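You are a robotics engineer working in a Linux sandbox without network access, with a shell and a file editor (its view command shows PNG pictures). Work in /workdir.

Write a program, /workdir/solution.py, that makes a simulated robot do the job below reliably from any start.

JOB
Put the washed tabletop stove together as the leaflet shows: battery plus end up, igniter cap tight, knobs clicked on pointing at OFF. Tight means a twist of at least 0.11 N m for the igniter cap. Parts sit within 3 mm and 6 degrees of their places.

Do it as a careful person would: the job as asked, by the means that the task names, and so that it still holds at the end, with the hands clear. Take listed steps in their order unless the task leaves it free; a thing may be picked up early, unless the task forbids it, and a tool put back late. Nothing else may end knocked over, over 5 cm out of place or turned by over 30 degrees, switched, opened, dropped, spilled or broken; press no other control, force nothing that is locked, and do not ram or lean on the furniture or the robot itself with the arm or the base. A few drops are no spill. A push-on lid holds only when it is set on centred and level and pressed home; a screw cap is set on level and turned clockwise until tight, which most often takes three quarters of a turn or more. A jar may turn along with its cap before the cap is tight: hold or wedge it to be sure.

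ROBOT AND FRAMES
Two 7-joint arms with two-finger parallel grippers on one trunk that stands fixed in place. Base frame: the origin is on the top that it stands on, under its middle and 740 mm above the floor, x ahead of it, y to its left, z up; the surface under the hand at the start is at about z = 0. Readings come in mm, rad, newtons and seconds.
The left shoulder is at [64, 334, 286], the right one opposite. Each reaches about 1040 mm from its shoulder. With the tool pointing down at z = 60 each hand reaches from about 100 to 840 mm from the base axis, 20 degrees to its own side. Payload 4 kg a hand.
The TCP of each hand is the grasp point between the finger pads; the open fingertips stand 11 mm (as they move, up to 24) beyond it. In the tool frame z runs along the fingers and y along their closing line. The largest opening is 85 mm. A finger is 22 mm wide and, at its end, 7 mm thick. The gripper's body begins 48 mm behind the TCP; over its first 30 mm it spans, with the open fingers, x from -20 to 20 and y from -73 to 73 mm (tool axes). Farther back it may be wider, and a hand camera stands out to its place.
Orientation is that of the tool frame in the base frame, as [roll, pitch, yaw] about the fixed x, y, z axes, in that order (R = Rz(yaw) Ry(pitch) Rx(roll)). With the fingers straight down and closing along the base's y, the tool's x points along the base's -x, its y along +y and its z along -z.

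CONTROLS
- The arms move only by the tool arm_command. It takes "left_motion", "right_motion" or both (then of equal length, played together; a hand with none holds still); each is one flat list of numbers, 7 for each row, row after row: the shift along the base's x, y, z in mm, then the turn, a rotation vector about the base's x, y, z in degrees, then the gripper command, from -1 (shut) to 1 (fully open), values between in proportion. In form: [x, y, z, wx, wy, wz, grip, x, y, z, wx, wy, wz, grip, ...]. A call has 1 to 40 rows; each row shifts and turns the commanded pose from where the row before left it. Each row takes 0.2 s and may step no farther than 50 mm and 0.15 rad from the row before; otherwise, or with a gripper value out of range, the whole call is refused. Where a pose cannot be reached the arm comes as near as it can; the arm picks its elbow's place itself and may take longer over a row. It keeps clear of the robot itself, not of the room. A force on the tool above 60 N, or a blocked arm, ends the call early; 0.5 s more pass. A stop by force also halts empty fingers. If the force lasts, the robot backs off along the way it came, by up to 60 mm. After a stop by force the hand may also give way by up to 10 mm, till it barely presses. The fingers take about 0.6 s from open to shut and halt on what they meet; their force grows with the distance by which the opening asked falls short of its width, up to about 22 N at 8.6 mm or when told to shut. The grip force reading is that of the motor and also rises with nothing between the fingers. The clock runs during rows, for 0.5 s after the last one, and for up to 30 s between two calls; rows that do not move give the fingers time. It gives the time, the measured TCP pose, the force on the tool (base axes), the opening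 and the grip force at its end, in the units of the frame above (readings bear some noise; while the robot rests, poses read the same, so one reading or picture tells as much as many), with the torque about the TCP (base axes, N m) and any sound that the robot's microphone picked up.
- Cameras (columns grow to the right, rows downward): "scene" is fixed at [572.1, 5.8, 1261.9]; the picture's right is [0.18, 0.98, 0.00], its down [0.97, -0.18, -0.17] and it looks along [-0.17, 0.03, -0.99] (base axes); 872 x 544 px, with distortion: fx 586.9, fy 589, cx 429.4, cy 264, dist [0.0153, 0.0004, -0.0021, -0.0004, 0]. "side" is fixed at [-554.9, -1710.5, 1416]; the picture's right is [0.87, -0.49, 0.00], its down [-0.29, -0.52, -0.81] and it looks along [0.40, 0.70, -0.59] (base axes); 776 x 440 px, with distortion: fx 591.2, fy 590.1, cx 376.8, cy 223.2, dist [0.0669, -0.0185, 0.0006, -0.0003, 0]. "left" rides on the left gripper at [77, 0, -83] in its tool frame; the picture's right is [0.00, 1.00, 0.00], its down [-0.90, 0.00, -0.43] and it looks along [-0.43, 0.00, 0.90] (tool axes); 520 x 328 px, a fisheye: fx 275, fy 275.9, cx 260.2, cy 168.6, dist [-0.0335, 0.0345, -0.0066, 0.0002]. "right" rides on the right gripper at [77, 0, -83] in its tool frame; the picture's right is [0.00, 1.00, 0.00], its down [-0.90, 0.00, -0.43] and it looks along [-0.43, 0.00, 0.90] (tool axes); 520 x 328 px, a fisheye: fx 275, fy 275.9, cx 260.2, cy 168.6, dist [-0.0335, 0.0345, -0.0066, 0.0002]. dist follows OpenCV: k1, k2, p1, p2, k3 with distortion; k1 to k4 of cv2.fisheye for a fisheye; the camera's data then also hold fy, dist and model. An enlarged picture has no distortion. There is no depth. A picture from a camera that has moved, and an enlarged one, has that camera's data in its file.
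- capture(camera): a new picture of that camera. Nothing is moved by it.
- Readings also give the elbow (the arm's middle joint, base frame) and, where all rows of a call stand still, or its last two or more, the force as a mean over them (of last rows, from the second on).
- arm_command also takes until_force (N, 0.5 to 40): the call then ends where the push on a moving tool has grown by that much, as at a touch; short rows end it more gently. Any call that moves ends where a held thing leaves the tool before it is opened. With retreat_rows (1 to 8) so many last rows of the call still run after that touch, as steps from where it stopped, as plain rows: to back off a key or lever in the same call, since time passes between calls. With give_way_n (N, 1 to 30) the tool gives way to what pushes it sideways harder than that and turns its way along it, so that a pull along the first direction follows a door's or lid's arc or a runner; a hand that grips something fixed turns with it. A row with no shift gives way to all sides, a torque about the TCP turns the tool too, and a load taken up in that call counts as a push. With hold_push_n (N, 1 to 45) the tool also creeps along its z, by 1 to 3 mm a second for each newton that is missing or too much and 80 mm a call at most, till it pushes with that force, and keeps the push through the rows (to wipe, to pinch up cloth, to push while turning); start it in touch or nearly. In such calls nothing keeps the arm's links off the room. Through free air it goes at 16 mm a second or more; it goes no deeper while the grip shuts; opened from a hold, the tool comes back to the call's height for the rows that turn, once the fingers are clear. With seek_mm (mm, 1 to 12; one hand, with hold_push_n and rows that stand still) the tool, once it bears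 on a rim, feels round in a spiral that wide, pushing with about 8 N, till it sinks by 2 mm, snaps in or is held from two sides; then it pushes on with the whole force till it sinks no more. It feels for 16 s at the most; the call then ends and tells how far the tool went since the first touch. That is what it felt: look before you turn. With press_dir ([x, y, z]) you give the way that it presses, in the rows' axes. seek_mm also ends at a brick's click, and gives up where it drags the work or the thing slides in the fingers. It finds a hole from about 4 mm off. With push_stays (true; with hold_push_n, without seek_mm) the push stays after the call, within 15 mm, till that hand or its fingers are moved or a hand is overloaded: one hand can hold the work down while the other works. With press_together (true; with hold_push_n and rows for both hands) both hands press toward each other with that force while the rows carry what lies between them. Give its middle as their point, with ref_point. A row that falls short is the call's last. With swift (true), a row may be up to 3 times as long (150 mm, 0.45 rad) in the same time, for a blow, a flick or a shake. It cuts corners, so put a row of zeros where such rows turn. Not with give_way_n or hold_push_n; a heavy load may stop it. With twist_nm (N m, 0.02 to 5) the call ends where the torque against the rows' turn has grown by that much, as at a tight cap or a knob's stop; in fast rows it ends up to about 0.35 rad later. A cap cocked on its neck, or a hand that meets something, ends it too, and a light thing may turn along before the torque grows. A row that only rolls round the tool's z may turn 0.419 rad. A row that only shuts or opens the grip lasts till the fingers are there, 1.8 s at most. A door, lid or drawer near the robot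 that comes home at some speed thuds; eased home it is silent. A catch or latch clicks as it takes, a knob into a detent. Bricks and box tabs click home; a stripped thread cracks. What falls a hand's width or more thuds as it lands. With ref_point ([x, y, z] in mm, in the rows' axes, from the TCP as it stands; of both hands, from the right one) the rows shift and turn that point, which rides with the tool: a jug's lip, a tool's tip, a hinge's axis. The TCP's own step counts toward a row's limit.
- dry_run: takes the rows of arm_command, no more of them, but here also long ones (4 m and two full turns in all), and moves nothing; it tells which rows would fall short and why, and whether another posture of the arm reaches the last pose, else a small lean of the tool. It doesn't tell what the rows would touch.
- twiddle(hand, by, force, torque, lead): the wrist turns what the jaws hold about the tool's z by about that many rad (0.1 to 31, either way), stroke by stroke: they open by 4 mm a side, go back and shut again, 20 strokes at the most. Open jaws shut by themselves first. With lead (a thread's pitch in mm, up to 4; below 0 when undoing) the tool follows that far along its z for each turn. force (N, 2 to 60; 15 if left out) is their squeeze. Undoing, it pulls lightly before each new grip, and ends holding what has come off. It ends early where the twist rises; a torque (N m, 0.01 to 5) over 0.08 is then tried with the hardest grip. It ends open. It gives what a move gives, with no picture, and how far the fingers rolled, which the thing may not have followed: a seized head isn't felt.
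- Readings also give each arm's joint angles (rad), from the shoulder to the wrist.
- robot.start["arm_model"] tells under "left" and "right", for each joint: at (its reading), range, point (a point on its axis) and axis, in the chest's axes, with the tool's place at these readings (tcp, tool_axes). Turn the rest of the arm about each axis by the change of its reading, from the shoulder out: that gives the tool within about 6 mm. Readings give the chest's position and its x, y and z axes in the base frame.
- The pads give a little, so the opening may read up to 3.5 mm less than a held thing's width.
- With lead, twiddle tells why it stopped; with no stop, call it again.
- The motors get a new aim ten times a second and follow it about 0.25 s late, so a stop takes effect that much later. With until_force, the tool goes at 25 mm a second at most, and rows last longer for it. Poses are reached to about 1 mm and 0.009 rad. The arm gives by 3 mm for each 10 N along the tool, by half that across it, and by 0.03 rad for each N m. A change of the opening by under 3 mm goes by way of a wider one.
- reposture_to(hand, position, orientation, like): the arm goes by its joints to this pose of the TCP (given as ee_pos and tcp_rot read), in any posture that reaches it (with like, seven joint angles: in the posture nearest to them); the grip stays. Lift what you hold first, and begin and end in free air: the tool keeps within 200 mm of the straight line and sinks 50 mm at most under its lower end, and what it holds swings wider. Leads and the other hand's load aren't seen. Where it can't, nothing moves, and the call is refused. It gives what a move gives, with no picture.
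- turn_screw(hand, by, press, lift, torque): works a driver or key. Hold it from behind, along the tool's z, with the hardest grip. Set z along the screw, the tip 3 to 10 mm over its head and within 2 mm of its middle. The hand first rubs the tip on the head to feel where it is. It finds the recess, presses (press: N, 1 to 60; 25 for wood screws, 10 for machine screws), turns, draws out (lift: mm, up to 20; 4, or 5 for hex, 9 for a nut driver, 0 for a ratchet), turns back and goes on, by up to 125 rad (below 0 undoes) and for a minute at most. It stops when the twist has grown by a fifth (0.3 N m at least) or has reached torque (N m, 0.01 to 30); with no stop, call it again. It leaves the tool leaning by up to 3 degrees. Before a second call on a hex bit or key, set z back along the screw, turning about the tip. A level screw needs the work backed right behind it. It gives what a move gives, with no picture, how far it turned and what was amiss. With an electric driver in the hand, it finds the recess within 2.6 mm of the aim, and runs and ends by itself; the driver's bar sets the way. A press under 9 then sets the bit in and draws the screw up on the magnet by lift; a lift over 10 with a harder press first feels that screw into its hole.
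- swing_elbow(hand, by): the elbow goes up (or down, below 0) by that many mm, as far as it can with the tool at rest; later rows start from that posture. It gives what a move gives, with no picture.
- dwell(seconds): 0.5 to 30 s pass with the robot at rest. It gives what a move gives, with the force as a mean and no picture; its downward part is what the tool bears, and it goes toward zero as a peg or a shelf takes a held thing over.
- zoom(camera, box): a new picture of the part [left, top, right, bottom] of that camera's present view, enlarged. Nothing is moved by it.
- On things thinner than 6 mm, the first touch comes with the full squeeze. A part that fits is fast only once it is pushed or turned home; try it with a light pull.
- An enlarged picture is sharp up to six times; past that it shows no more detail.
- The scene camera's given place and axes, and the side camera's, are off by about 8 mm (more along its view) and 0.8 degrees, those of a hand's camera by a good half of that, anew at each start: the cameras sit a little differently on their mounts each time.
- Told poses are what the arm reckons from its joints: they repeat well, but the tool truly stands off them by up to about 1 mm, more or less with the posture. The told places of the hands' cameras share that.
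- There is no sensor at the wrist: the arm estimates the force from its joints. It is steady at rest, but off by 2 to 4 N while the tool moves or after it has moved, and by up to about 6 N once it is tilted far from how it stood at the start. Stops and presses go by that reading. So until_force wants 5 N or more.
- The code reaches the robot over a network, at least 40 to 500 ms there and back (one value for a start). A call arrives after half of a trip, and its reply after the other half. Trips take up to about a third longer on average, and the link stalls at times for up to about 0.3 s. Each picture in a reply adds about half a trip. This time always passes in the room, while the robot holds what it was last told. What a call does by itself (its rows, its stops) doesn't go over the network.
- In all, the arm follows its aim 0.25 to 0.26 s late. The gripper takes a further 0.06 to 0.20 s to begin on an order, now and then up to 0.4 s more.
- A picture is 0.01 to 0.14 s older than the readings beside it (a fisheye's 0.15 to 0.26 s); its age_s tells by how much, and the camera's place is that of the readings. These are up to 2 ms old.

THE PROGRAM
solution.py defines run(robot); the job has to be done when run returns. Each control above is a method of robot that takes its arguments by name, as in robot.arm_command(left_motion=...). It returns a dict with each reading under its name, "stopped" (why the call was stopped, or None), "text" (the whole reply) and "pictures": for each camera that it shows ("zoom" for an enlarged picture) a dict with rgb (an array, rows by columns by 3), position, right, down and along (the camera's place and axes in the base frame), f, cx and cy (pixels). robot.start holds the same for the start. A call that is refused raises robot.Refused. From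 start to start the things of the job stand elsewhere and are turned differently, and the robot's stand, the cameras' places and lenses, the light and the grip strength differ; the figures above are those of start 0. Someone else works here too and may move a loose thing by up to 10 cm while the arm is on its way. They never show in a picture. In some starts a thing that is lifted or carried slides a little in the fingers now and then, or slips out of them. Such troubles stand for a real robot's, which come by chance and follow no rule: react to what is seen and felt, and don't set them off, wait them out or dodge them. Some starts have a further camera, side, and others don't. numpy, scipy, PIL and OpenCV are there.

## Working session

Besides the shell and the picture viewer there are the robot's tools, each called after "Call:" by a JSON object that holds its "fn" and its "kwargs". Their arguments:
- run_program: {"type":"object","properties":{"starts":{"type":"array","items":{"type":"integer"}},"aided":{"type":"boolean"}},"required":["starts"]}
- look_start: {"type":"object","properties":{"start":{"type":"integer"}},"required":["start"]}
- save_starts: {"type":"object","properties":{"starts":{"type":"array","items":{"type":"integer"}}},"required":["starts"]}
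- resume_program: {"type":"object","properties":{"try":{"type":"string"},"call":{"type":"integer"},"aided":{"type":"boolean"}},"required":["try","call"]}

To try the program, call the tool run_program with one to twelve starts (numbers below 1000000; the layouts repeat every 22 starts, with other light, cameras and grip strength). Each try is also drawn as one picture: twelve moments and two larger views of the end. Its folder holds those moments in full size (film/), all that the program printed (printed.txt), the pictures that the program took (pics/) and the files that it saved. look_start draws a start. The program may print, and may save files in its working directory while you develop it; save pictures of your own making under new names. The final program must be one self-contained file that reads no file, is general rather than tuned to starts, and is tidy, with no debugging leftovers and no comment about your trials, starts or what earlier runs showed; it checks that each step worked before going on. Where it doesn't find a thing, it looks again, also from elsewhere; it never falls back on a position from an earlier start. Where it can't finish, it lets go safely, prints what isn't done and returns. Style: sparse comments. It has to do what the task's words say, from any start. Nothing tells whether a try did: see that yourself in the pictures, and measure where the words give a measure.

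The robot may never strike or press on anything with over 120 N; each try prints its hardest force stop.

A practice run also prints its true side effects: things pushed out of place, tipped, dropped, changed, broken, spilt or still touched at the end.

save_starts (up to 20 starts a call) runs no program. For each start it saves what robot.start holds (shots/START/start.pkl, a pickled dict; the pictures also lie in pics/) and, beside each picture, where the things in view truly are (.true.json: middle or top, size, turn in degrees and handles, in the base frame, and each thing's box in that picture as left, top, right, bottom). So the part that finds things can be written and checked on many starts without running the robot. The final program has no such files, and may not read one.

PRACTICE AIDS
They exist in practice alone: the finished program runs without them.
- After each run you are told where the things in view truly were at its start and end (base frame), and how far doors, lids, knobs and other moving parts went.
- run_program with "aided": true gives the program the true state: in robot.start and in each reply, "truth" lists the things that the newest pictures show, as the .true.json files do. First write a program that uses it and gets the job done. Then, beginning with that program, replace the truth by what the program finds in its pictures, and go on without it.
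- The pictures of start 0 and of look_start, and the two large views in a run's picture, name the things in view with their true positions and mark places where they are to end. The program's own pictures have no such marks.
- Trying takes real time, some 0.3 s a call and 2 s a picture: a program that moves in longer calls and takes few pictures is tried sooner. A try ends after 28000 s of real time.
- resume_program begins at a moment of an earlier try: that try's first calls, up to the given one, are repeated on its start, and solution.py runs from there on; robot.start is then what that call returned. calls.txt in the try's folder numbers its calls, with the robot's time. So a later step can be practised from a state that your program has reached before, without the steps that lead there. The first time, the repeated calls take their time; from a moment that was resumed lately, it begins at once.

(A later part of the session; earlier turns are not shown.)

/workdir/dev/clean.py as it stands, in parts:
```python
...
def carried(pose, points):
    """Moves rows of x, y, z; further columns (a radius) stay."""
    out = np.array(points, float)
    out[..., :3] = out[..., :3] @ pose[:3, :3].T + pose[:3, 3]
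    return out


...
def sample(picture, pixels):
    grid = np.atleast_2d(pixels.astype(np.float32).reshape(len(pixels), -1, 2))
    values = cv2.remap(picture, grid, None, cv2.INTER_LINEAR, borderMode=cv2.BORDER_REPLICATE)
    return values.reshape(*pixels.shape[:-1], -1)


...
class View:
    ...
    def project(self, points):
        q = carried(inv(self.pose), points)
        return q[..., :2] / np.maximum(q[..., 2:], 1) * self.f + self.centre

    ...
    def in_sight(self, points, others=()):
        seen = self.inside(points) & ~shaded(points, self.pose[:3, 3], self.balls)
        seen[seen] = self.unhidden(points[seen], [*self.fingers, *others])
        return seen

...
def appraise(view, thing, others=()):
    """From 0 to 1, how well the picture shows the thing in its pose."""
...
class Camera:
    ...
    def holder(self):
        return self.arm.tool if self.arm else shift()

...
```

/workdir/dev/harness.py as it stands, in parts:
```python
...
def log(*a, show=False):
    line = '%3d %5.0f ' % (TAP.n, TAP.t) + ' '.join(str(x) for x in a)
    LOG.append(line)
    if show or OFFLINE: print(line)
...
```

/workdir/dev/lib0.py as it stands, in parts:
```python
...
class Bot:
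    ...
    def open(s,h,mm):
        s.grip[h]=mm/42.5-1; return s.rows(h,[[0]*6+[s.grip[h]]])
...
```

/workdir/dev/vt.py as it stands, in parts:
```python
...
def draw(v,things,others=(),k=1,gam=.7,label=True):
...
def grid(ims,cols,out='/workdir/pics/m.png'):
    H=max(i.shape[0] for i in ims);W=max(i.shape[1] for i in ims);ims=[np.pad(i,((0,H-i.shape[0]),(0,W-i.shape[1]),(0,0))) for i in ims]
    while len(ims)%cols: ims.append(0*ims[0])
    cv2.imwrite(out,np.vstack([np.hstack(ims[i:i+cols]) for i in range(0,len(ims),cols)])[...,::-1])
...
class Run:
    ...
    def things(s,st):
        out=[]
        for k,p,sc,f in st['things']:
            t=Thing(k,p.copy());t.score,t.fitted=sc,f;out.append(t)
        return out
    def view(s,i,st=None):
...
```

```bash
cd /workdir; awk '/STATE igniter/{f=1} f' runs/014_start0/log.txt | cut -c1-250 | sed 's/stopped in row//; s/the force on the tool changed/force/' | head -125
```

```text
202   337 STATE igniter cap
202   337 next_move == right igniter cap [ 314.4 -333.1   -0. ] y-0.2 t0.0 s0.87 cost 1.11 lean 0 open 44 final True goal [238.5 122.5  85.4] 
203   342     16r R  [ 314.3 -333.    98.9] F [-0.8 -0.1  0.7] Tz -0.29 op 43.6  
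204   342 spot_again True igniter cap [ 313.  -332.4    0.2] y-0.2 t0.0 s0.87 sc 0.94 #55
204   342 spot_again True knob [ 255.6 -350.7    0. ] y-50.4 t0.0 s0.90 sc 0.85 TRUE d[-0.4  0.3 -0.1] y25.0 t0 z[0.0, 28.0] #55
205   344     3r R  [ 313.  -332.3   64.6] F [-1.9 -1.8 -0.7] Tz -0.05 op 43.6  
206   346     7r R {'until_force': 8} [ 313.4 -332.1   34.4] F [-2.2 -2.2  0.7] Tz -0.04 op 43.6  
207   347     1r R  [ 313.5 -332.1   34.2] F [-1.6 -2.8  0.9] Tz -0.03 op 31.9  
208   348     2r R  [ 313.5 -332.5   58.3] F [-0.7 -0.9 -0.9] Tz -0.14 op 31.9  
209   352     18r R  [238.6 123.6 162.4] F [-1.8 -1.8  0.2] Tz -0.16 op 31.9  
210   352 sight_load  igniter cap sc 0.83 t0.4 slid [-0.6 -0.2 -0.3  0.3  0.2  0.2] #56
210   352 sight_stove [-0.39, -0.09, 0.03, 0.0, -0.0, 0.0] #56
211   354     4r R  [238.6 122.7 141.1] F [-2.5  0.2  0.5] Tz -0.10 op 31.9  
212   356     6r R {'until_force': 8} [238.5 123.2 119.3] F [-0.8 -0.5  1.1] Tz 0.11 op 31.9 STOP  6 (right hand): force 
212   356 lower 0.026810231908555693 
213   419     twiddle R {'by': 22, 'force': 15, 'torque': 0.2, 'lead': 2} [238.  122.3 112.9] F [-1.3 -1.2  0.4] Tz -0.20 op 48.0  fingers rolled: 15.882 | strokes: 6
214   424     19r R  [238.1 122.6 112.8] F [-1.7 -2.  -0.9] Tz -0.11 op 48.0  
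215   424     1r R  [238.2 123.2 113.9] F [-2.1 -1.9 -0.8] Tz -0.19 op 48.0  
216   426     1r R  [238.4 122.2 114. ] F [-1.6 -4.1  1.1] Tz -0.12 op 31.6  
217   426     1r R  [238.4 122.2 113.9] F [-2.5 -2.7 -0.1] Tz -0.33 op 31.6  
218   427     1r R  [238.4 122.2 113.9] F [-0.6 -1.8 -0.7] Tz -0.26 op 31.6  
219   428     1r R  [238.4 122.2 113.9] F [-1.5 -3.6  0.4] Tz -0.17 op 31.6  
220   429     1r R  [238.4 122.1 113.8] F [-1.9 -2.4  0.9] Tz -0.21 op 31.6  
221   429     1r R  [238.4 122.1 113.8] F [-1.7 -2.9 -0.3] Tz -0.16 op 31.6  
222   430     1r R  [238.4 122.1 113.8] F [-2.5 -4.7  0.8] Tz -0.23 op 31.6  
223   431     1r R  [238.4 122.1 113.8] F [-1.8 -4.4  1.1] Tz -0.14 op 31.6  
224   432     1r R  [238.4 122.1 113.7] F [-2.5 -4.7 -0.1] Tz -0.12 op 31.6  
225   432     1r R  [238.3 122.  113.7] F [-2.6 -3.9  2. ] Tz -0.18 op 31.6  
226   434     1r R  [238.3 122.6 113.8] F [-1.8 -1.4  0.2] Tz -0.11 op 43.6  
226   434 twist_borne -0.17285714285714285 
227   459     twiddle R {'by': 22, 'force': 15, 'torque': 0.2, 'lead': 2} [238.4 122.2 112.4] F [-1.  -1.1  0.4] Tz -0.12 op 46.8 STOP the twist at the wrist rose to the torque asked for fingers rolled: 2.147 | strokes: 4
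228   460     3r R  [238.9 122.  112.2] F [-2.7 -1.9 -0.1] Tz -0.18 op 46.8  
229   461     1r R  [238.  123.9 113.6] F [-3.2 -0.7 -0.8] Tz -0.22 op 46.8  
230   462     1r R  [239.  123.  113.7] F [-0.4 -1.4 -0.5] Tz -0.15 op 31.6  
231   463     1r R  [238.8 122.8 113.7] F [ 1.9 -3.2 -0.1] Tz 0.34 op 31.6  
232   464     1r R  [239.4 123.3 113.7] F [ 1.8 -2.9 -0.5] Tz 0.09 op 31.6  
233   465     1r R  [239.3 123.  113.7] F [ 1.2 -2.5 -0.2] Tz 0.26 op 31.2  
234   466     1r R  [239.1 122.8 113.6] F [ 1.6 -2.3 -0.8] Tz 0.33 op 31.6  
235   466     1r R  [239.5 122.8 113.6] F [ 2.2 -1.4  0.1] Tz 0.31 op 31.6  
236   467     1r R  [238.9 122.5 113.5] F [ 1.8 -3.4  0.7] Tz 0.21 op 31.6  
237   468     1r R  [238.  122.2 113.6] F [-0.1 -3.9  1.9] Tz 0.16 op 31.9  
238   469     1r R  [237.7 122.1 113.5] F [-0.3 -3.5  0.9] Tz -0.05 op 31.9  
239   470     1r R  [238.5 122.2 113.5] F [ 0.8 -3.6  0.9] Tz 0.13 op 31.9  
240   471     1r R  [237.6 123.5 113.2] F [-1.7 -0.7 -0.3] Tz -0.07 op 43.9  
240   471 twist_borne 0.19285714285714287 
241   472     1r R  [237.7 123.5 113.3] F [-1.6 -1.2 -0.2] Tz 0.06 op 43.9  
242   473     5r R  [237.8 123.6 178.5] F [-0.5 -1.2 -0.6] Tz -0.30 op 43.9  
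243   473 sight_stove [-0.19, -0.0, 0.02, 0.0, 0.0, 0.0] #57
243   473 is_seated True igniter cap sc 0.91 off [-0.  -0.1 -0.1  0.2 -0.6  0. ] #57
243   473 STATE bezel
243   473 next_move == right bezel [ 442.9 -442.2   -0. ] y-0.2 t0.0 s0.94 cost 0.84 lean 0 open 58 final True goal [236.5 227.5  68. ] 
244   479     21r R  [ 442.7 -442.2   88.5] F [-1.9 -0.3  0.1] Tz -0.06 op 58.0  
245   479 spot_again True bezel [ 441.  -442.     0.1] y-0.2 t0.0 s0.94 sc 0.95 TRUE d[-0.   1.  -0.4] y-64.0 t0 z[0.0, 9.0] #58
246   481     3r R  [ 440.8 -442.5   54. ] F [-1.3 -0.7  1.1] Tz 0.00 op 58.0  
247   483     7r R {'until_force': 8} [ 440.8 -441.1   23.4] F [-2.2 -0.1  0.7] Tz -0.05 op 58.0  
248   484     1r R  [ 441.  -441.9   23. ] F [-2.7 -0.3 -0.4] Tz -0.07 op 45.6  
249   485     2r R  [ 441.5 -441.4   47.5] F [-0.2 -0.9 -1.6] Tz -0.32 op 45.6  
250   491     25r R  [236.  227.1 136.1] F [-1.5 -1.  -0.5] Tz -0.30 op 45.1  
251   491 sight_load  bezel sc 0.90 t0.3 slid [ 0.4 -0.2 -0.5  0.3 -0.2  0.1] TRUE d[-0.7  0.4  0.6] y-11.0 t0 z[113.0, 122.0] #59
251   491 sight_stove [0.23, -0.17, 0.05, 0.0, 0.0, -0.0] #59
252   493     4r R  [236.8 227.  114.7] F [-1.5  0.  -0.1] Tz -0.07 op 45.1  
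253   495     7r R {'until_force': 8} [236.5 227.1  90.9] F [-2.4 -1.3  2.7] Tz 0.01 op 43.9  
253   495 lower -0.10966953891474418 
254   496     1r R  [236.2 227.2  89.2] F [-1.9 -0.4  0. ] Tz -0.15 op 53.2  
255   498     5r R  [236.5 227.1 154.3] F [-1.9  0.2  0.4] Tz -0.35 op 53.2  
256   498 sight_stove [-0.21, -0.12, 0.04, 0.0, 0.0, 0.0] #60
256   498 is_seated True bezel sc 0.98 off [ 0.2 -0.1  0.1 -0.2  0.   0. ] TRUE d[-0.3 -0.6 -0.4] y-21.0 t0 z[68.0, 77.0] #60
256   498 STATE bezel
256   498 next_move == right bezel [ 118.3 -451.6   -0. ] y-0.2 t0.0 s0.86 cost 1.32 lean 32 open 58 final True goal [240.6  17.6  68. ] 
257   506     32r R  [ 119.8 -453.9   90. ] F [-2.2 -1.4 -0.3] Tz -0.32 op 58.3  
258   506 spot_again True bezel [ 117.  -450.1    0. ] y-0.2 t0.0 s0.86 sc 0.94 TRUE d[ 0.   0.9 -0.5] y-170.0 t0 z[0.0, 9.0] #61
259   507     3r R  [ 119.2 -453.8   55. ] F [-2.8 -0.2 -0.6] Tz -0.17 op 58.3  
260   509     7r R {'until_force': 8} [ 118.6 -452.8   24.7] F [-2.1  0.9 -0.2] Tz -0.07 op 58.3  
261   511     1r R  [ 118.3 -453.3   25.2] F [-2.4  0.4  1.8] Tz -0.37 op 42.8  
262   512     3r R  [ 118.1 -453.4   48.7] F [-0.4 -0.5 -0.4] Tz -0.41 op 42.8  
263   519     31r R  [243.1  20.9 137.8] F [-1.7 -1.9 -1.2] Tz 0.01 op 42.8  
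264   519 sight_load  bezel sc 0.91 t0.4 slid [ 0.4 -0.2  0.1 -0.2 -0.3  0.3] TRUE d[-0.7 -0.9  0.1] y-50.0 t0 z[112.0, 122.0] #62
264   519 sight_stove [-0.5, 0.09, 0.02, -0.0, -0.0, -0.01] #62
265   520     4r R  [241.9  19.6 117.5] F [-2.  -1.  -1.2] Tz 0.06 op 42.8  
266   523     7r R {'until_force': 8} [241.5  20.1  93.4] F [-2.4 -3.6  0.5] Tz 0.25 op 42.8 STOP  7 (right hand): force 
266   523 lower 0.21174234300042372 
267   524     1r R  [241.6  21.2  93.2] F [-1.5 -2.5 -1. ] Tz -0.03 op 52.8  
268   526     5r R  [241.9  20.7 157.9] F [-1.2 -2.2 -2.3] Tz -0.01 op 52.8  
269   526 sight_stove [-0.3, -0.03, 0.04, -0.0, 0.0, -0.0] #63
269   526 is_seated True bezel sc 0.97 off [-0.3  0.3  0.2 -0.1  0.1 -0. ] TRUE d[-0.8 -0.1 -0.4] y-50.0 t0 z[68.0, 77.0] #63
269   526 STATE knob
269   526 next_move == right knob [ 350.  -465.2   -0. ] y35.4 t0.0 s0.87 cost 0.54 lean 0 open 23 final True goal [236.5 227.5  77.5] 
270   531     23r R  [ 349.9 -465.2  103.9] F [-1.8  0.5  0.1] Tz -0.10 op 22.8  
271   531 spot_again True knob [ 348.4 -464.4    0.1] y36.7 t0.0 s0.87 sc 0.92 #64
272   533     3r R  [ 348.8 -464.    69.4] F [-1.5 -1.2  1.6] Tz -0.06 op 22.8  
273   535     7r R {'until_force': 8} [ 347.9 -464.5   38.8] F [-0.6  0.1 -0.4] Tz -0.03 op 22.8  
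274   536     1r R  [ 347.9 -464.5   38.9] F [-0.9 -0.5  0.3] Tz -0.06 op 10.0  
275   537     2r R  [ 347.5 -465.1   63. ] F [-0.7 -1.6 -0.9] Tz -0.27 op 10.0  
276   545     35r R  [236.9 227.8 153.6] F [-1.4 -1.4 -0.1] Tz -0.18 op 10.0  
277   545 sight_load  knob sc 0.94 t0.6 slid [ 0.2 -0.1 -0.1  0.1  0.4 -0.2] #65
277   545 sight_stove [0.03, -0.04, 0.07, 0.0, 0.0, -0.0] #65
278   546     4r R  [236.9 228.3 132.5] F [-0.6 -1.4 -0.3] Tz 0.12 op 10.0  
279   548     5r R {'until_force': 8} [235.9 227.5 116.6] F [-3.4 -4.   5.2] Tz 0.02 op 10.0  heard: snap
279   548 lower 0.242988620744768 
280   549     8r R {'until_force': 10} [235.8 227.5 116.6] F [-2.3 -2.3  1.4] Tz -0.14 op 10.0 STOP  5 (right hand): force 
281   550     1r R  [235.8 227.5 116.5] F [-2.1 -1.2  0.5] Tz -0.03 op 16.1  
282   552     5r R  [235.7 227.  181.2] F [-0.8 -0.8 -0.7] Tz -0.14 op 16.1  
283   552 sight_stove [0.23, -0.12, 0.11, 0.0, 0.0, -0.0] #66
283   552 is_seated True knob sc 0.76 off [-0.5 -0.3  0.2 -0.1  0.2 -0.4] #66
283   552 STATE knob
283   552 next_move == left knob [ 255.6 -350.7    0. ] y-50.4 t0.0 s0.90 cost 1.37 lean 0 open 23 final True goal [240.6  17.6  77.5] 
284   561     40r R  [  59.9 -849.5  199.1] F [-0.7 -1.3 -0.7] Tz -0.13 op 16.1  
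285   562     2r R  [  59.9 -849.5  199.2] F [-1.3 -1.  -0.5] Tz -0.14 op 16.1  
286   569     28r L  [ 255.7 -351.1  103.8] F [-0.9  1.3  1. ] Tz 0.10 op 22.8  
287   569 spot_again True knob [ 256.1 -351.     0.1] y25.6 t0.0 s0.90 sc 0.89 TRUE d[ 0.1  0.  -0. ] y25.0 t0 z[0.0, 28.0] #67
287   569 STATE knob
287   569 next_move == left knob [ 256.1 -351.     0.1] y25.6 t0.0 s0.90 cost 1.38 lean 0 open 23 final True goal [240.6  17.6  77.5] 
288   573     15r L  [ 255.6 -350.4  103.8] F [-0.1  0.3  1.7] Tz 0.10 op 22.8  
289   573 spot_again True knob [ 256.1 -350.3    0. ] y24.8 t0.0 s0.90 sc 0.89 TRUE d[ 0.1  0.7 -0.1] y25.0 t0 z[0.0, 28.0] #68
290   574     3r L  [ 256.4 -350.5   68.5] F [ 0.1 -1.8  2. ] Tz 0.06 op 22.8  
291   576     6r L {'until_force': 8} [ 255.9 -350.8   39.2] F [-1.   0.1  1.9] Tz 0.06 op 22.8  
292   577     1r L  [ 255.8 -350.8   40.1] F [-0.6 -0.1  2.5] Tz 0.10 op 10.0  
293   578     2r L  [ 255.4 -349.8   63.5] F [-1.4  0.9 -0.6] Tz 0.06 op 10.0  
294   582     18r L  [240.4  17.5 155.2] F [-0.9  0.4  1.6] Tz 0.16 op 10.0  
295   582 sight_load  knob sc 0.92 t0.5 slid [-0.8  0.2  1.1 -0.4 -0.2  0.5] TRUE d[0.2 0.6 0. ] y-89.0 t1 z[115.0, 143.0] #69
295   582 sight_stove [0.53, 0.6, 0.09, -0.0, 0.0, 0.0] #69
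296   584     4r L  [240.2  18.1 133.7] F [-1.  -0.1  0.9] Tz 0.01 op 10.0  
297   586     5r L {'until_force': 8} [240.2  17.6 117.4] F [0.2 0.5 1.5] Tz -0.06 op 10.0 STOP  5 (left hand): force  heard: snap
297   586 lower -0.23416481281330448 
298   588     8r L {'until_force': 10} [240.2  17.6 117.4] F [0.  0.5 1.7] Tz -0.06 op 10.0 STOP  4 (left hand): force  
```

View /workdir/runs/014_start0/film.png

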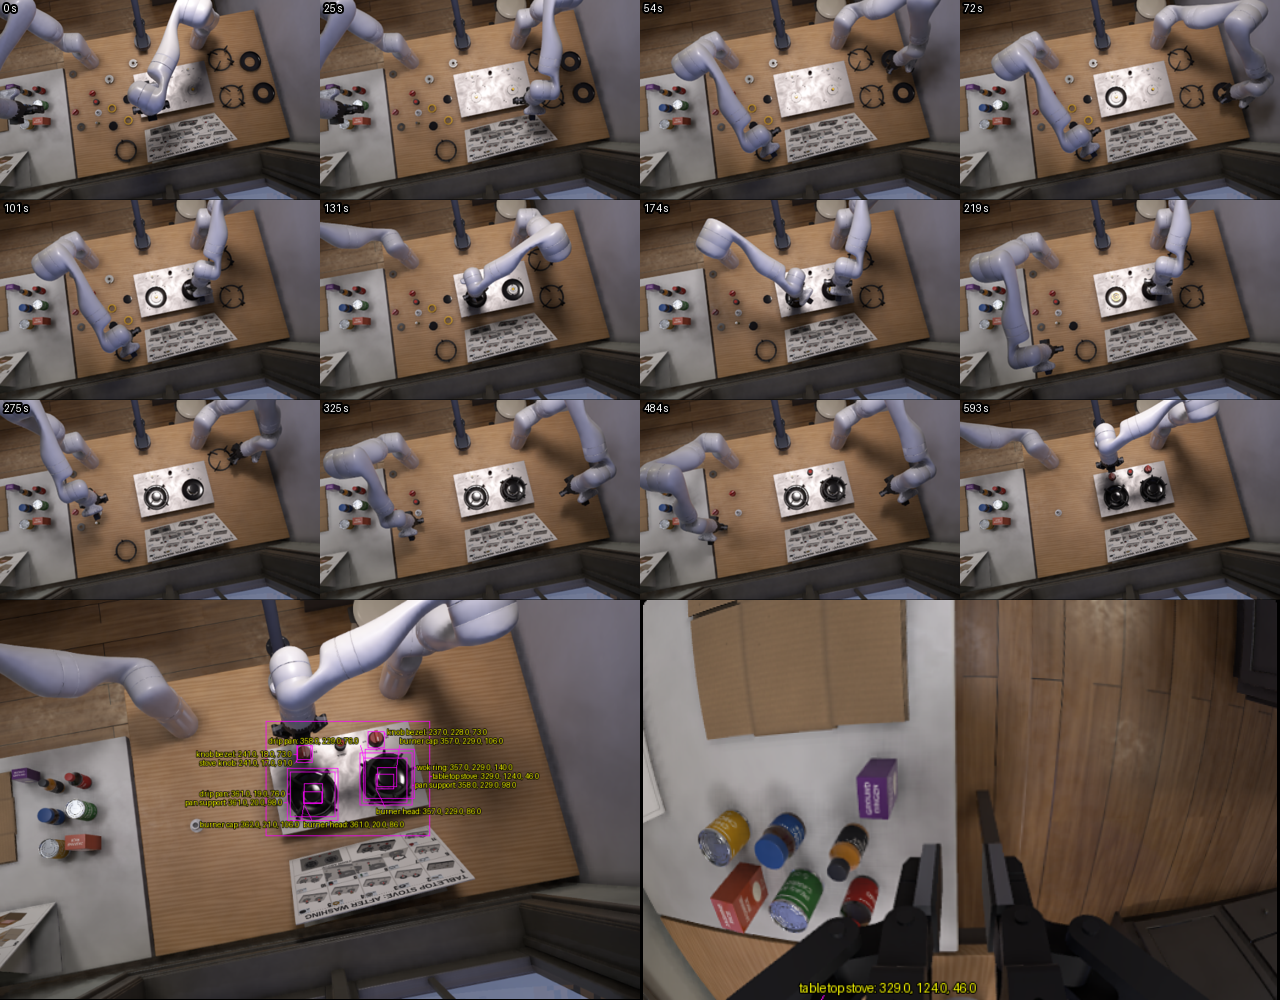

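```bash
cd /workdir; cat > dev/l.sh <<'E'
# l.sh run pattern before after
grep -B${3:-6} -A${4:-10} -- "$2" runs/$1/log.txt | sed 's/stopped in row//; s/the force on the tool changed/force/; s/(right hand)://; s/(left hand)://; s/; the commanded pose is now the measured one//; s/until_force/uf/; s/  */ /g' | cut -c1-${5:-200}
E
bash dev/l.sh 014_start4 TROUBLE 7 7
```

```text
 54 99 9r L [319.1 180. 190.2] F [ 0.3 -0.6 -1.7] Tz -0.01 op 12.0 
 55 102 10r R [ 457.3 -342.8 93. ] F [0.8 0.5 1.4] Tz -0.01 op 64.4 
 56 102 spot_again True burner head [ 454.7 -343.3 0.2] y29.0 t0.0 s0.89 sc 0.94 TRUE d[-0.3 -0.3 -0.3] y29.0 t0 z[0.0, 25.0] #24
 57 104 3r R [ 455.1 -343.2 57. ] F [-0.8 1. 1.6] Tz 0.03 op 64.0 
 58 106 6r R {'uf': 8} [ 453.9 -343. 28.1] F [-0.3 0.3 -0.1] Tz -0.01 op 64.0 
 59 107 1r R [ 454. -342.9 28.3] F [-0.4 0.3 -0.2] Tz -0.04 op 0.0 
 60 108 1r R [ 454. -342.9 28.2] F [ 0. 0.7 -0.3] Tz -0.06 op 64.4 
 60 108 TROUBLE the fingers missed the burner head
 61 111 7r R [ 454. -343.1 199.5] F [ 0. 1.3 -0.6] Tz -0.09 op 64.4 
 62 112 4r R [ 453.9 -343.1 199.5] F [ 0.3 1.4 -0.6] Tz -0.07 op 85.2 
 63 112 take_in right missing [] #25
 63 112 STATE burner head
 63 112 next_move == right burner head [ 471.9 -290.7 0. ] y36.1 t0.0 s0.87 cost 0.13 lean 0 open 64 final True goal [174.3 -60.7 73. ] 
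 64 118 7r R [ 472.5 -290.9 92.1] F [-0.7 1.1 0.4] Tz -0.03 op 64.4 
 65 118 spot_again True burner head [ 472.4 -291.5 0.2] y35.8 t0.0 s0.87 sc 0.91 TRUE d[ 0.4 -0.5 -0.3] y36.0 t0 z[0.0, 25.0] #26
--
 90 166 16r R [ 279.4 -483.4 89.3] F [0.9 1.4 0.5] Tz -0.11 op 62.0 
 91 166 spot_again True flame ring [ 275.9 -481.2 0.1] y-0.4 t0.0 s0.96 sc 0.97 TRUE d[-0.1 -0.2 -0.4] y25.0 t0 z[0.0, 13.0] #32
 91 166 spot_again True bezel [ 199.4 -489.1 0. ] y-0.4 t0.0 s0.91 sc 0.92 TRUE d[-0.6 -0.1 -0.5] y-94.0 t0 z[0.0, 9.0] #32
 92 167 3r R [ 276.1 -481.1 54.6] F [0.3 0.6 0.7] Tz -0.14 op 62.0 
 93 169 6r R {'uf': 8} [ 277. -482. 24.5] F [0.3 0.3 1.7] Tz -0.03 op 62.0 
 94 171 1r R [ 277.1 -481.9 24.7] F [0.3 0.4 1.3] Tz 0.04 op 50.0 
 95 173 3r R [ 277.2 -482.3 48.9] F [ 0.4 1. -1.1] Tz -0.09 op 0.0 STOP 3 the held thing left the tool; 
 95 173 TROUBLE the flame ring slipped out of the fingers
 96 175 7r R [ 276.3 -482.3 200. ] F [0.5 1.4 0. ] Tz -0.12 op 0.0 
 97 177 4r R [ 276.4 -482.5 199.7] F [0.2 1.5 0.8] Tz 0.00 op 85.2 
 98 177 take_in right missing [] #33
 98 177 STATE flame ring
 98 177 next_move == right flame ring [ 275.5 -483.6 -0. ] y-0.0 t0.0 s0.89 cost 0.36 lean 12 open 62 final True goal [174.3 -60.7 93. ] 
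 99 181 6r R [ 276.5 -484.1 90. ] F [0.2 0.3 0.4] Tz -0.01 op 62.4 
100 181 spot_again True flame ring [ 275. -483.5 0.1] y-0.0 t0.0 s0.89 sc 0.98 TRUE d[-0. -0.5 -0.4] y24.0 t0 z[0.0, 13.0] #34
--
113 204 spot_again True flame ring [ 182.7 -391.2 0.2] y-0.0 t0.0 s0.92 sc 0.97 TRUE d[-0.3 -0.2 -0.3] y-121.0 t0 z[0.0, 13.0] #37
114 205 3r R [ 185.3 -392.4 55.9] F [0.6 1.6 1.9] Tz -0.09 op 62.0 
115 207 7r R {'uf': 8} [ 185.5 -393.7 25. ] F [0.7 2.4 1.1] Tz 0.05 op 62.0 
116 209 1r R [ 185.5 -393.7 25. ] F [0.5 1.5 1.5] Tz -0.04 op 50.0 
117 210 2r R [ 185.5 -393.3 48.9] F [-0.5 1.6 -1.5] Tz -0.09 op 50.0 
118 215 20r R [387.2 -52.8 149.5] F [ 0.1 1.7 -1.1] Tz -0.18 op 50.0 
119 215 sight_load RAISED flame ring sc 0.10 t0.2 slid [-0.4 -0.8 0.2 -0.1 -0. -0.1] TRUE d[ 0. -0. 0.2] y-44.0 t0 z[125.0, 138.0] #38
119 215 TROUBLE the flame ring does not lie in the fingers as it should
120 217 4r R {'uf': 12} [387.8 -53.2 179.8] F [ 0.2 2.2 -3.3] Tz -0.07 op 50.0 
121 222 20r R [ 185.5 -393.4 64.5] F [1. 1.6 0.3] Tz 0.05 op 50.0 
122 222 sight_load flame ring sc 0.96 t0.2 slid [-0.6 -0.1 0. 0. 0. -0.1] TRUE d[-0.7 -0.5 0.5] y-121.0 t0 z[39.0, 53.0] #39
123 224 4r R [ 185.1 -393.1 48.7] F [0.4 1.5 1. ] Tz 0.10 op 50.0 
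124 226 7r R {'uf': 8} [ 186.1 -393. 25.3] F [0. 1.2 2.2] Tz 0.04 op 50.0 STOP 7 force 
124 226 lower 0.5632245292058613 
125 228 1r R [ 186.1 -393. 25.3] F [-0.2 1.8 1.9] Tz 0.01 op 57.2 
--
131 236 spot_again True flame ring [ 182.9 -391.1 0.3] y-0.0 t0.0 s0.87 sc 0.96 TRUE d[-0.1 -0.1 -0.2] y-120.0 t0 z[0.0, 13.0] #41
132 237 3r R [ 185.9 -391.1 55.5] F [0.2 2.5 0.6] Tz 0.10 op 62.4 
133 239 7r R {'uf': 8} [ 185.6 -390.6 25.6] F [0.9 2.1 0.9] Tz -0.03 op 62.0 
134 241 1r R [ 185.9 -390.9 24.6] F [0.5 2.5 0.3] Tz 0.08 op 50.0 
135 242 2r R [ 185.6 -390.7 49.4] F [ 1.5 2.1 -1.6] Tz -0.04 op 50.0 
136 246 17r R [386.7 -53.3 149.2] F [-0.4 2.5 -1.9] Tz 0.05 op 50.0 
137 246 sight_load RAISED flame ring sc 0.16 t0.2 slid [-0.1 0.3 -0.6 -0.2 0.1 0.3] TRUE d[-0.2 -0.7 0.4] y-74.0 t0 z[125.0, 138.0] #42
137 246 TROUBLE the flame ring does not lie in the fingers as it should
138 249 4r R {'uf': 12} [386.8 -53.4 179.1] F [-0.2 1. -3.7] Tz -0.19 op 50.0 
139 253 17r R [ 186. -390.9 65.4] F [ 0.2 2.1 -1. ] Tz -0.11 op 50.0 
140 253 sight_load flame ring sc 0.99 t0.1 slid [-0.2 0.1 -0.9 -0.2 0.1 0.4] TRUE d[0. 0.2 0.9] y-121.0 t0 z[41.0, 54.0] #43
141 255 4r R [ 185.7 -391. 47.6] F [ 1.9 1.4 -1. ] Tz -0.09 op 50.0 
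142 257 7r R {'uf': 8} [ 185.3 -391.2 24.4] F [-0.2 1.6 1.9] Tz 0.03 op 50.0 STOP 7 force 
142 257 lower 0.11652874309990935 
143 258 1r R [ 185.8 -390.7 24.4] F [0.1 1.4 0.9] Tz -0.01 op 57.2 
--
201 359 7r L [298.1 139.1 136.6] F [-0.2 0.3 -1.1] Tz 0.08 op 20.0 
202 359 spot_again True pan support [268.6 169.7 0.1] y-268.7 t0.0 s0.88 sc 0.74 TRUE d[-0.4 0.7 -0.1] y91.0 t0 z[0.0, 60.0] #57
203 361 3r L [300.1 140.9 101.8] F [-0.5 -0.6 -0.7] Tz 0.01 op 20.0 
204 363 6r L {'uf': 8} [299.8 139.9 72.3] F [ 0.2 -0.1 0. ] Tz 0.09 op 20.0 
205 364 1r L [299.9 139.8 72.4] F [0.6 0.5 0.6] Tz 0.06 op 6.0 
206 365 2r L [300.1 140. 96.1] F [ 0.2 0.3 -5.6] Tz -0.03 op 6.0 
207 367 16r L [282. 84.9 183.8] F [ 0.7 1.6 -1.7] Tz -0.13 op 0.0 STOP 8 the held thing left the tool; 
207 367 TROUBLE 8 the held thing left the tool
208 368 1r L [282. 85.8 203.6] F [ 1.1 -0.4 -2.5] Tz -0.07 op 0.0 
209 370 4r L [282. 85.7 203.2] F [ 1.2 0. -2.3] Tz -0.07 op 85.2 
210 370 take_in left missing [] #58
210 370 STATE pan support
210 370 next_move == left pan support [264.4 168.8 -0. ] y-89.9 t0.0 s0.76 cost 0.09 lean 0 open 20 final True goal [174.3 -60.7 68. ] 
211 373 6r L [294.9 138. 137. ] F [ 0.9 -1.4 -1.3] Tz 0.14 op 20.0 
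212 373 spot_again True pan support [264. 168.3 0.1] y-89.8 t0.0 s0.76 sc 0.75 TRUE d[-1. 0.3 -0.1] y90.0 t0 z[0.0, 60.0] #59
```

```bash
cd /workdir; for r in 014_start0 014_start2; do bash dev/l.sh $r "TROUBLE stopped" 4 8; done; grep -h "twiddle\|twist_borne\|heard" runs/014_start[47]/log.txt | cut -c1-260; grep "battery\|holder" runs/014_start2/log.txt | grep -v "take_in\|STATE\|TROUBLE\|next_move"
```

```text
110 191 6r L {'uf': 8} [ 330.9 -149.7 23.6] F [0.1 0.6 0.2] Tz 0.05 op 64.3 
111 193 1r L [ 330.9 -149.7 24. ] F [0. 0.5 0.6] Tz 0.05 op 51.6 
112 194 2r L [ 330.7 -149.8 47.8] F [-0.3 1. -0.2] Tz 0.03 op 51.6 
113 196 16r L [384.3 -17.6 148.1] F [0.1 2. 1.7] Tz 0.09 op 0.0 STOP 8 the held thing left the tool; 
113 196 TROUBLE 8 the held thing left the tool
114 197 3r L [382. -19.8 200.3] F [0.9 0.6 0.1] Tz 0.03 op 0.0 
115 199 4r L [381.6 -20.8 199.9] F [0.5 0.5 0.4] Tz 0.05 op 85.2 
116 199 take_in left missing [] #34
116 199 STATE burner cap
116 199 next_move == left burner cap [ 333.8 -144.1 -0. ] y0.0 t0.0 s0.76 cost 0.44 lean 0 open 64 final True goal [356.5 229.8 100. ] 
117 203 9r L [ 333.9 -143.8 88.2] F [ 1.3 -1.2 1.5] Tz 0.16 op 64.0 
118 203 spot_again True burner cap [ 332.9 -144.1 -0. ] y-0.0 t0.0 s0.76 sc 0.83 TRUE d[-0.1 -0.1 -0. ] y-88.0 t0 z[0.0, 12.0] #35
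119 205 3r L [ 332.7 -144.4 53.6] F [0. 0.4 0.3] Tz 0.02 op 64.0 
135 276 7r R {'uf': 8} [ 268.1 -261.6 24.7] F [-1.1 -0.7 2.1] Tz 0.01 op 64.4 
136 278 1r R [ 267.9 -261.6 24.6] F [-0.8 -0.4 1.6] Tz -0.02 op 51.7 
137 279 2r R [ 268.1 -262.1 48.9] F [-0.5 0.2 0.6] Tz -0.02 op 51.7 
138 281 11r R [ 303.4 -198.2 135.5] F [-1.6 -0.8 0.7] Tz 0.04 op 0.0 STOP 7 the held thing left the tool; 
138 281 TROUBLE 7 the held thing left the tool
139 282 3r R [ 302.6 -198.8 199. ] F [ 0.6 -0.3 1.9] Tz -0.03 op 0.0 
140 285 4r R [ 303. -198.8 199. ] F [ 0.8 -0.5 1.3] Tz -0.07 op 85.1 
141 285 take_in right missing [] #45
141 285 STATE burner cap
141 285 next_move == left burner cap [ 269.2 -254.3 -0. ] y-0.0 t0.0 s0.88 cost 0.70 lean 0 open 64 final True goal [319.7 -78.4 100. ] 
142 289 13r R [ 289.3 -522.4 190.7] F [-0.4 -1.6 0.9] Tz -0.11 op 85.1 
143 295 23r L [ 269. -254.6 88.6] F [-0.2 -0.9 0.2] Tz 0.16 op 64.1 
144 295 spot_again True burner cap [ 267.9 -255.5 0.1] y-0.0 t0.0 s0.88 sc 0.88 TRUE d[-0.1 -0.5 0.1] y-87.0 t0 z[0.0, 12.0] #46
274   574     twiddle R {'by': 22, 'force': 15, 'torque': 0.2, 'lead': 2} [ 282.3 -177.7  115. ] F [-0.2  1.4  0. ] Tz -0.09 op 47.6  fingers rolled: 16.93 | strokes: 6
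287   591 twist_borne -0.10285714285714287 
288   605     twiddle R {'by': 22, 'force': 15, 'torque': 0.2, 'lead': 2} [ 282.2 -178.1  113.4] F [0.2 1.2 0.8] Tz -0.08 op 46.8 STOP the twist at the wrist rose to the torque asked for fingers rolled: 1.169 | strokes: 3
301   621 twist_borne 0.42285714285714293 
343   705     5r L {'until_force': 8} [ 176.7 -178.9  115.7] F [-2.2  2.2  4.1] Tz 0.05 op 10.0  heard: snap
358   730     5r R {'until_force': 8} [ 387.6 -175.   116. ] F [-0.3 -0.1  0.6] Tz -0.02 op 10.0 STOP stopped in row 5 (right hand): the force on the tool changed heard: snap
209   510     twiddle R {'by': 22, 'force': 15, 'torque': 0.2, 'lead': 2} [184.8 151.4 112.9] F [-0.3 -0.5  0.5] Tz -0.20 op 47.3  fingers rolled: 15.882 | strokes: 6
222   530 twist_borne 0.009999999999999998 
223   556     twiddle R {'by': 22, 'force': 15, 'torque': 0.2, 'lead': 2} [184.5 151.5 112.5] F [ 0.  -0.5  0.7] Tz -0.05 op 47.3 STOP the twist at the wrist rose to the torque asked for fingers rolled: 2.112 | strokes: 4
236   572 twist_borne 0.35999999999999993 
298   708     5r R {'until_force': 8} [175.3 255.6 116.3] F [ 0.2 -1.1  6.1] Tz 0.14 op 10.1  heard: snap
324   764     5r R {'until_force': 8} [193.   46.2 115.2] F [-3.1 -0.6  6.2] Tz -0.19 op 10.1  heard: snap
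      holder [ 401.9 -474.9    0. ] y-0.9 t0.0 s0.76
      battery [ 396.2 -470.6   54. ] y-180.0 t180.0 s0.87 
197   387 spot_again True holder [ 403.6 -473.6    0. ] y-0.9 t0.0 s0.76 sc 0.97 #58
```

```bash
cd /workdir; cat > /tmp/g.py <<'E'
exec(open('/workdir/dev/vt.py').read())
ims=[]
r=Run('014_start4')
for i in (38,42,46):
    v=r.view(i);c=[c for c in r.d['cases'] if c['pic']==i][0]
    t=v.things[c['held'][1]];t.pose=v.holder@c['held'][2]
    for name,p in t.shape.paints:
        p=carried(t.pose,p);s=v.in_sight(p,[t]);tone=sample(v.tone,v.project(p[s]));print(i,name,np.median(tone,0),np.median(sample(v.rgb,v.project(p[s])),0),np.exp(v.camera.table_tone)-12,np.exp(c['state']['mounts']['right'][1])-12,appraise(v,t))
    ims+=[cv2.resize(draw(v,[t]),None,fx=.6,fy=.6)]
grid(ims,3)
E
python3 /tmp/g.py
```

```text
38 brass [0.16 0.17 0.09] [114.55  89.22  48.98] [87.64 66.83 37.9 ] [87.64 66.83 37.9 ] 0.10395960028805717
42 brass [0.15 0.15 0.04] [116.91  91.87  50.78] [88.62 67.62 39.15] [88.62 67.62 39.15] 0.1572366816944779
46 brass [0.17 0.15 0.05] [114.95  90.96  54.25] [90.07 69.65 42.99] [90.07 69.65 42.99] 0.11891304648221279
```

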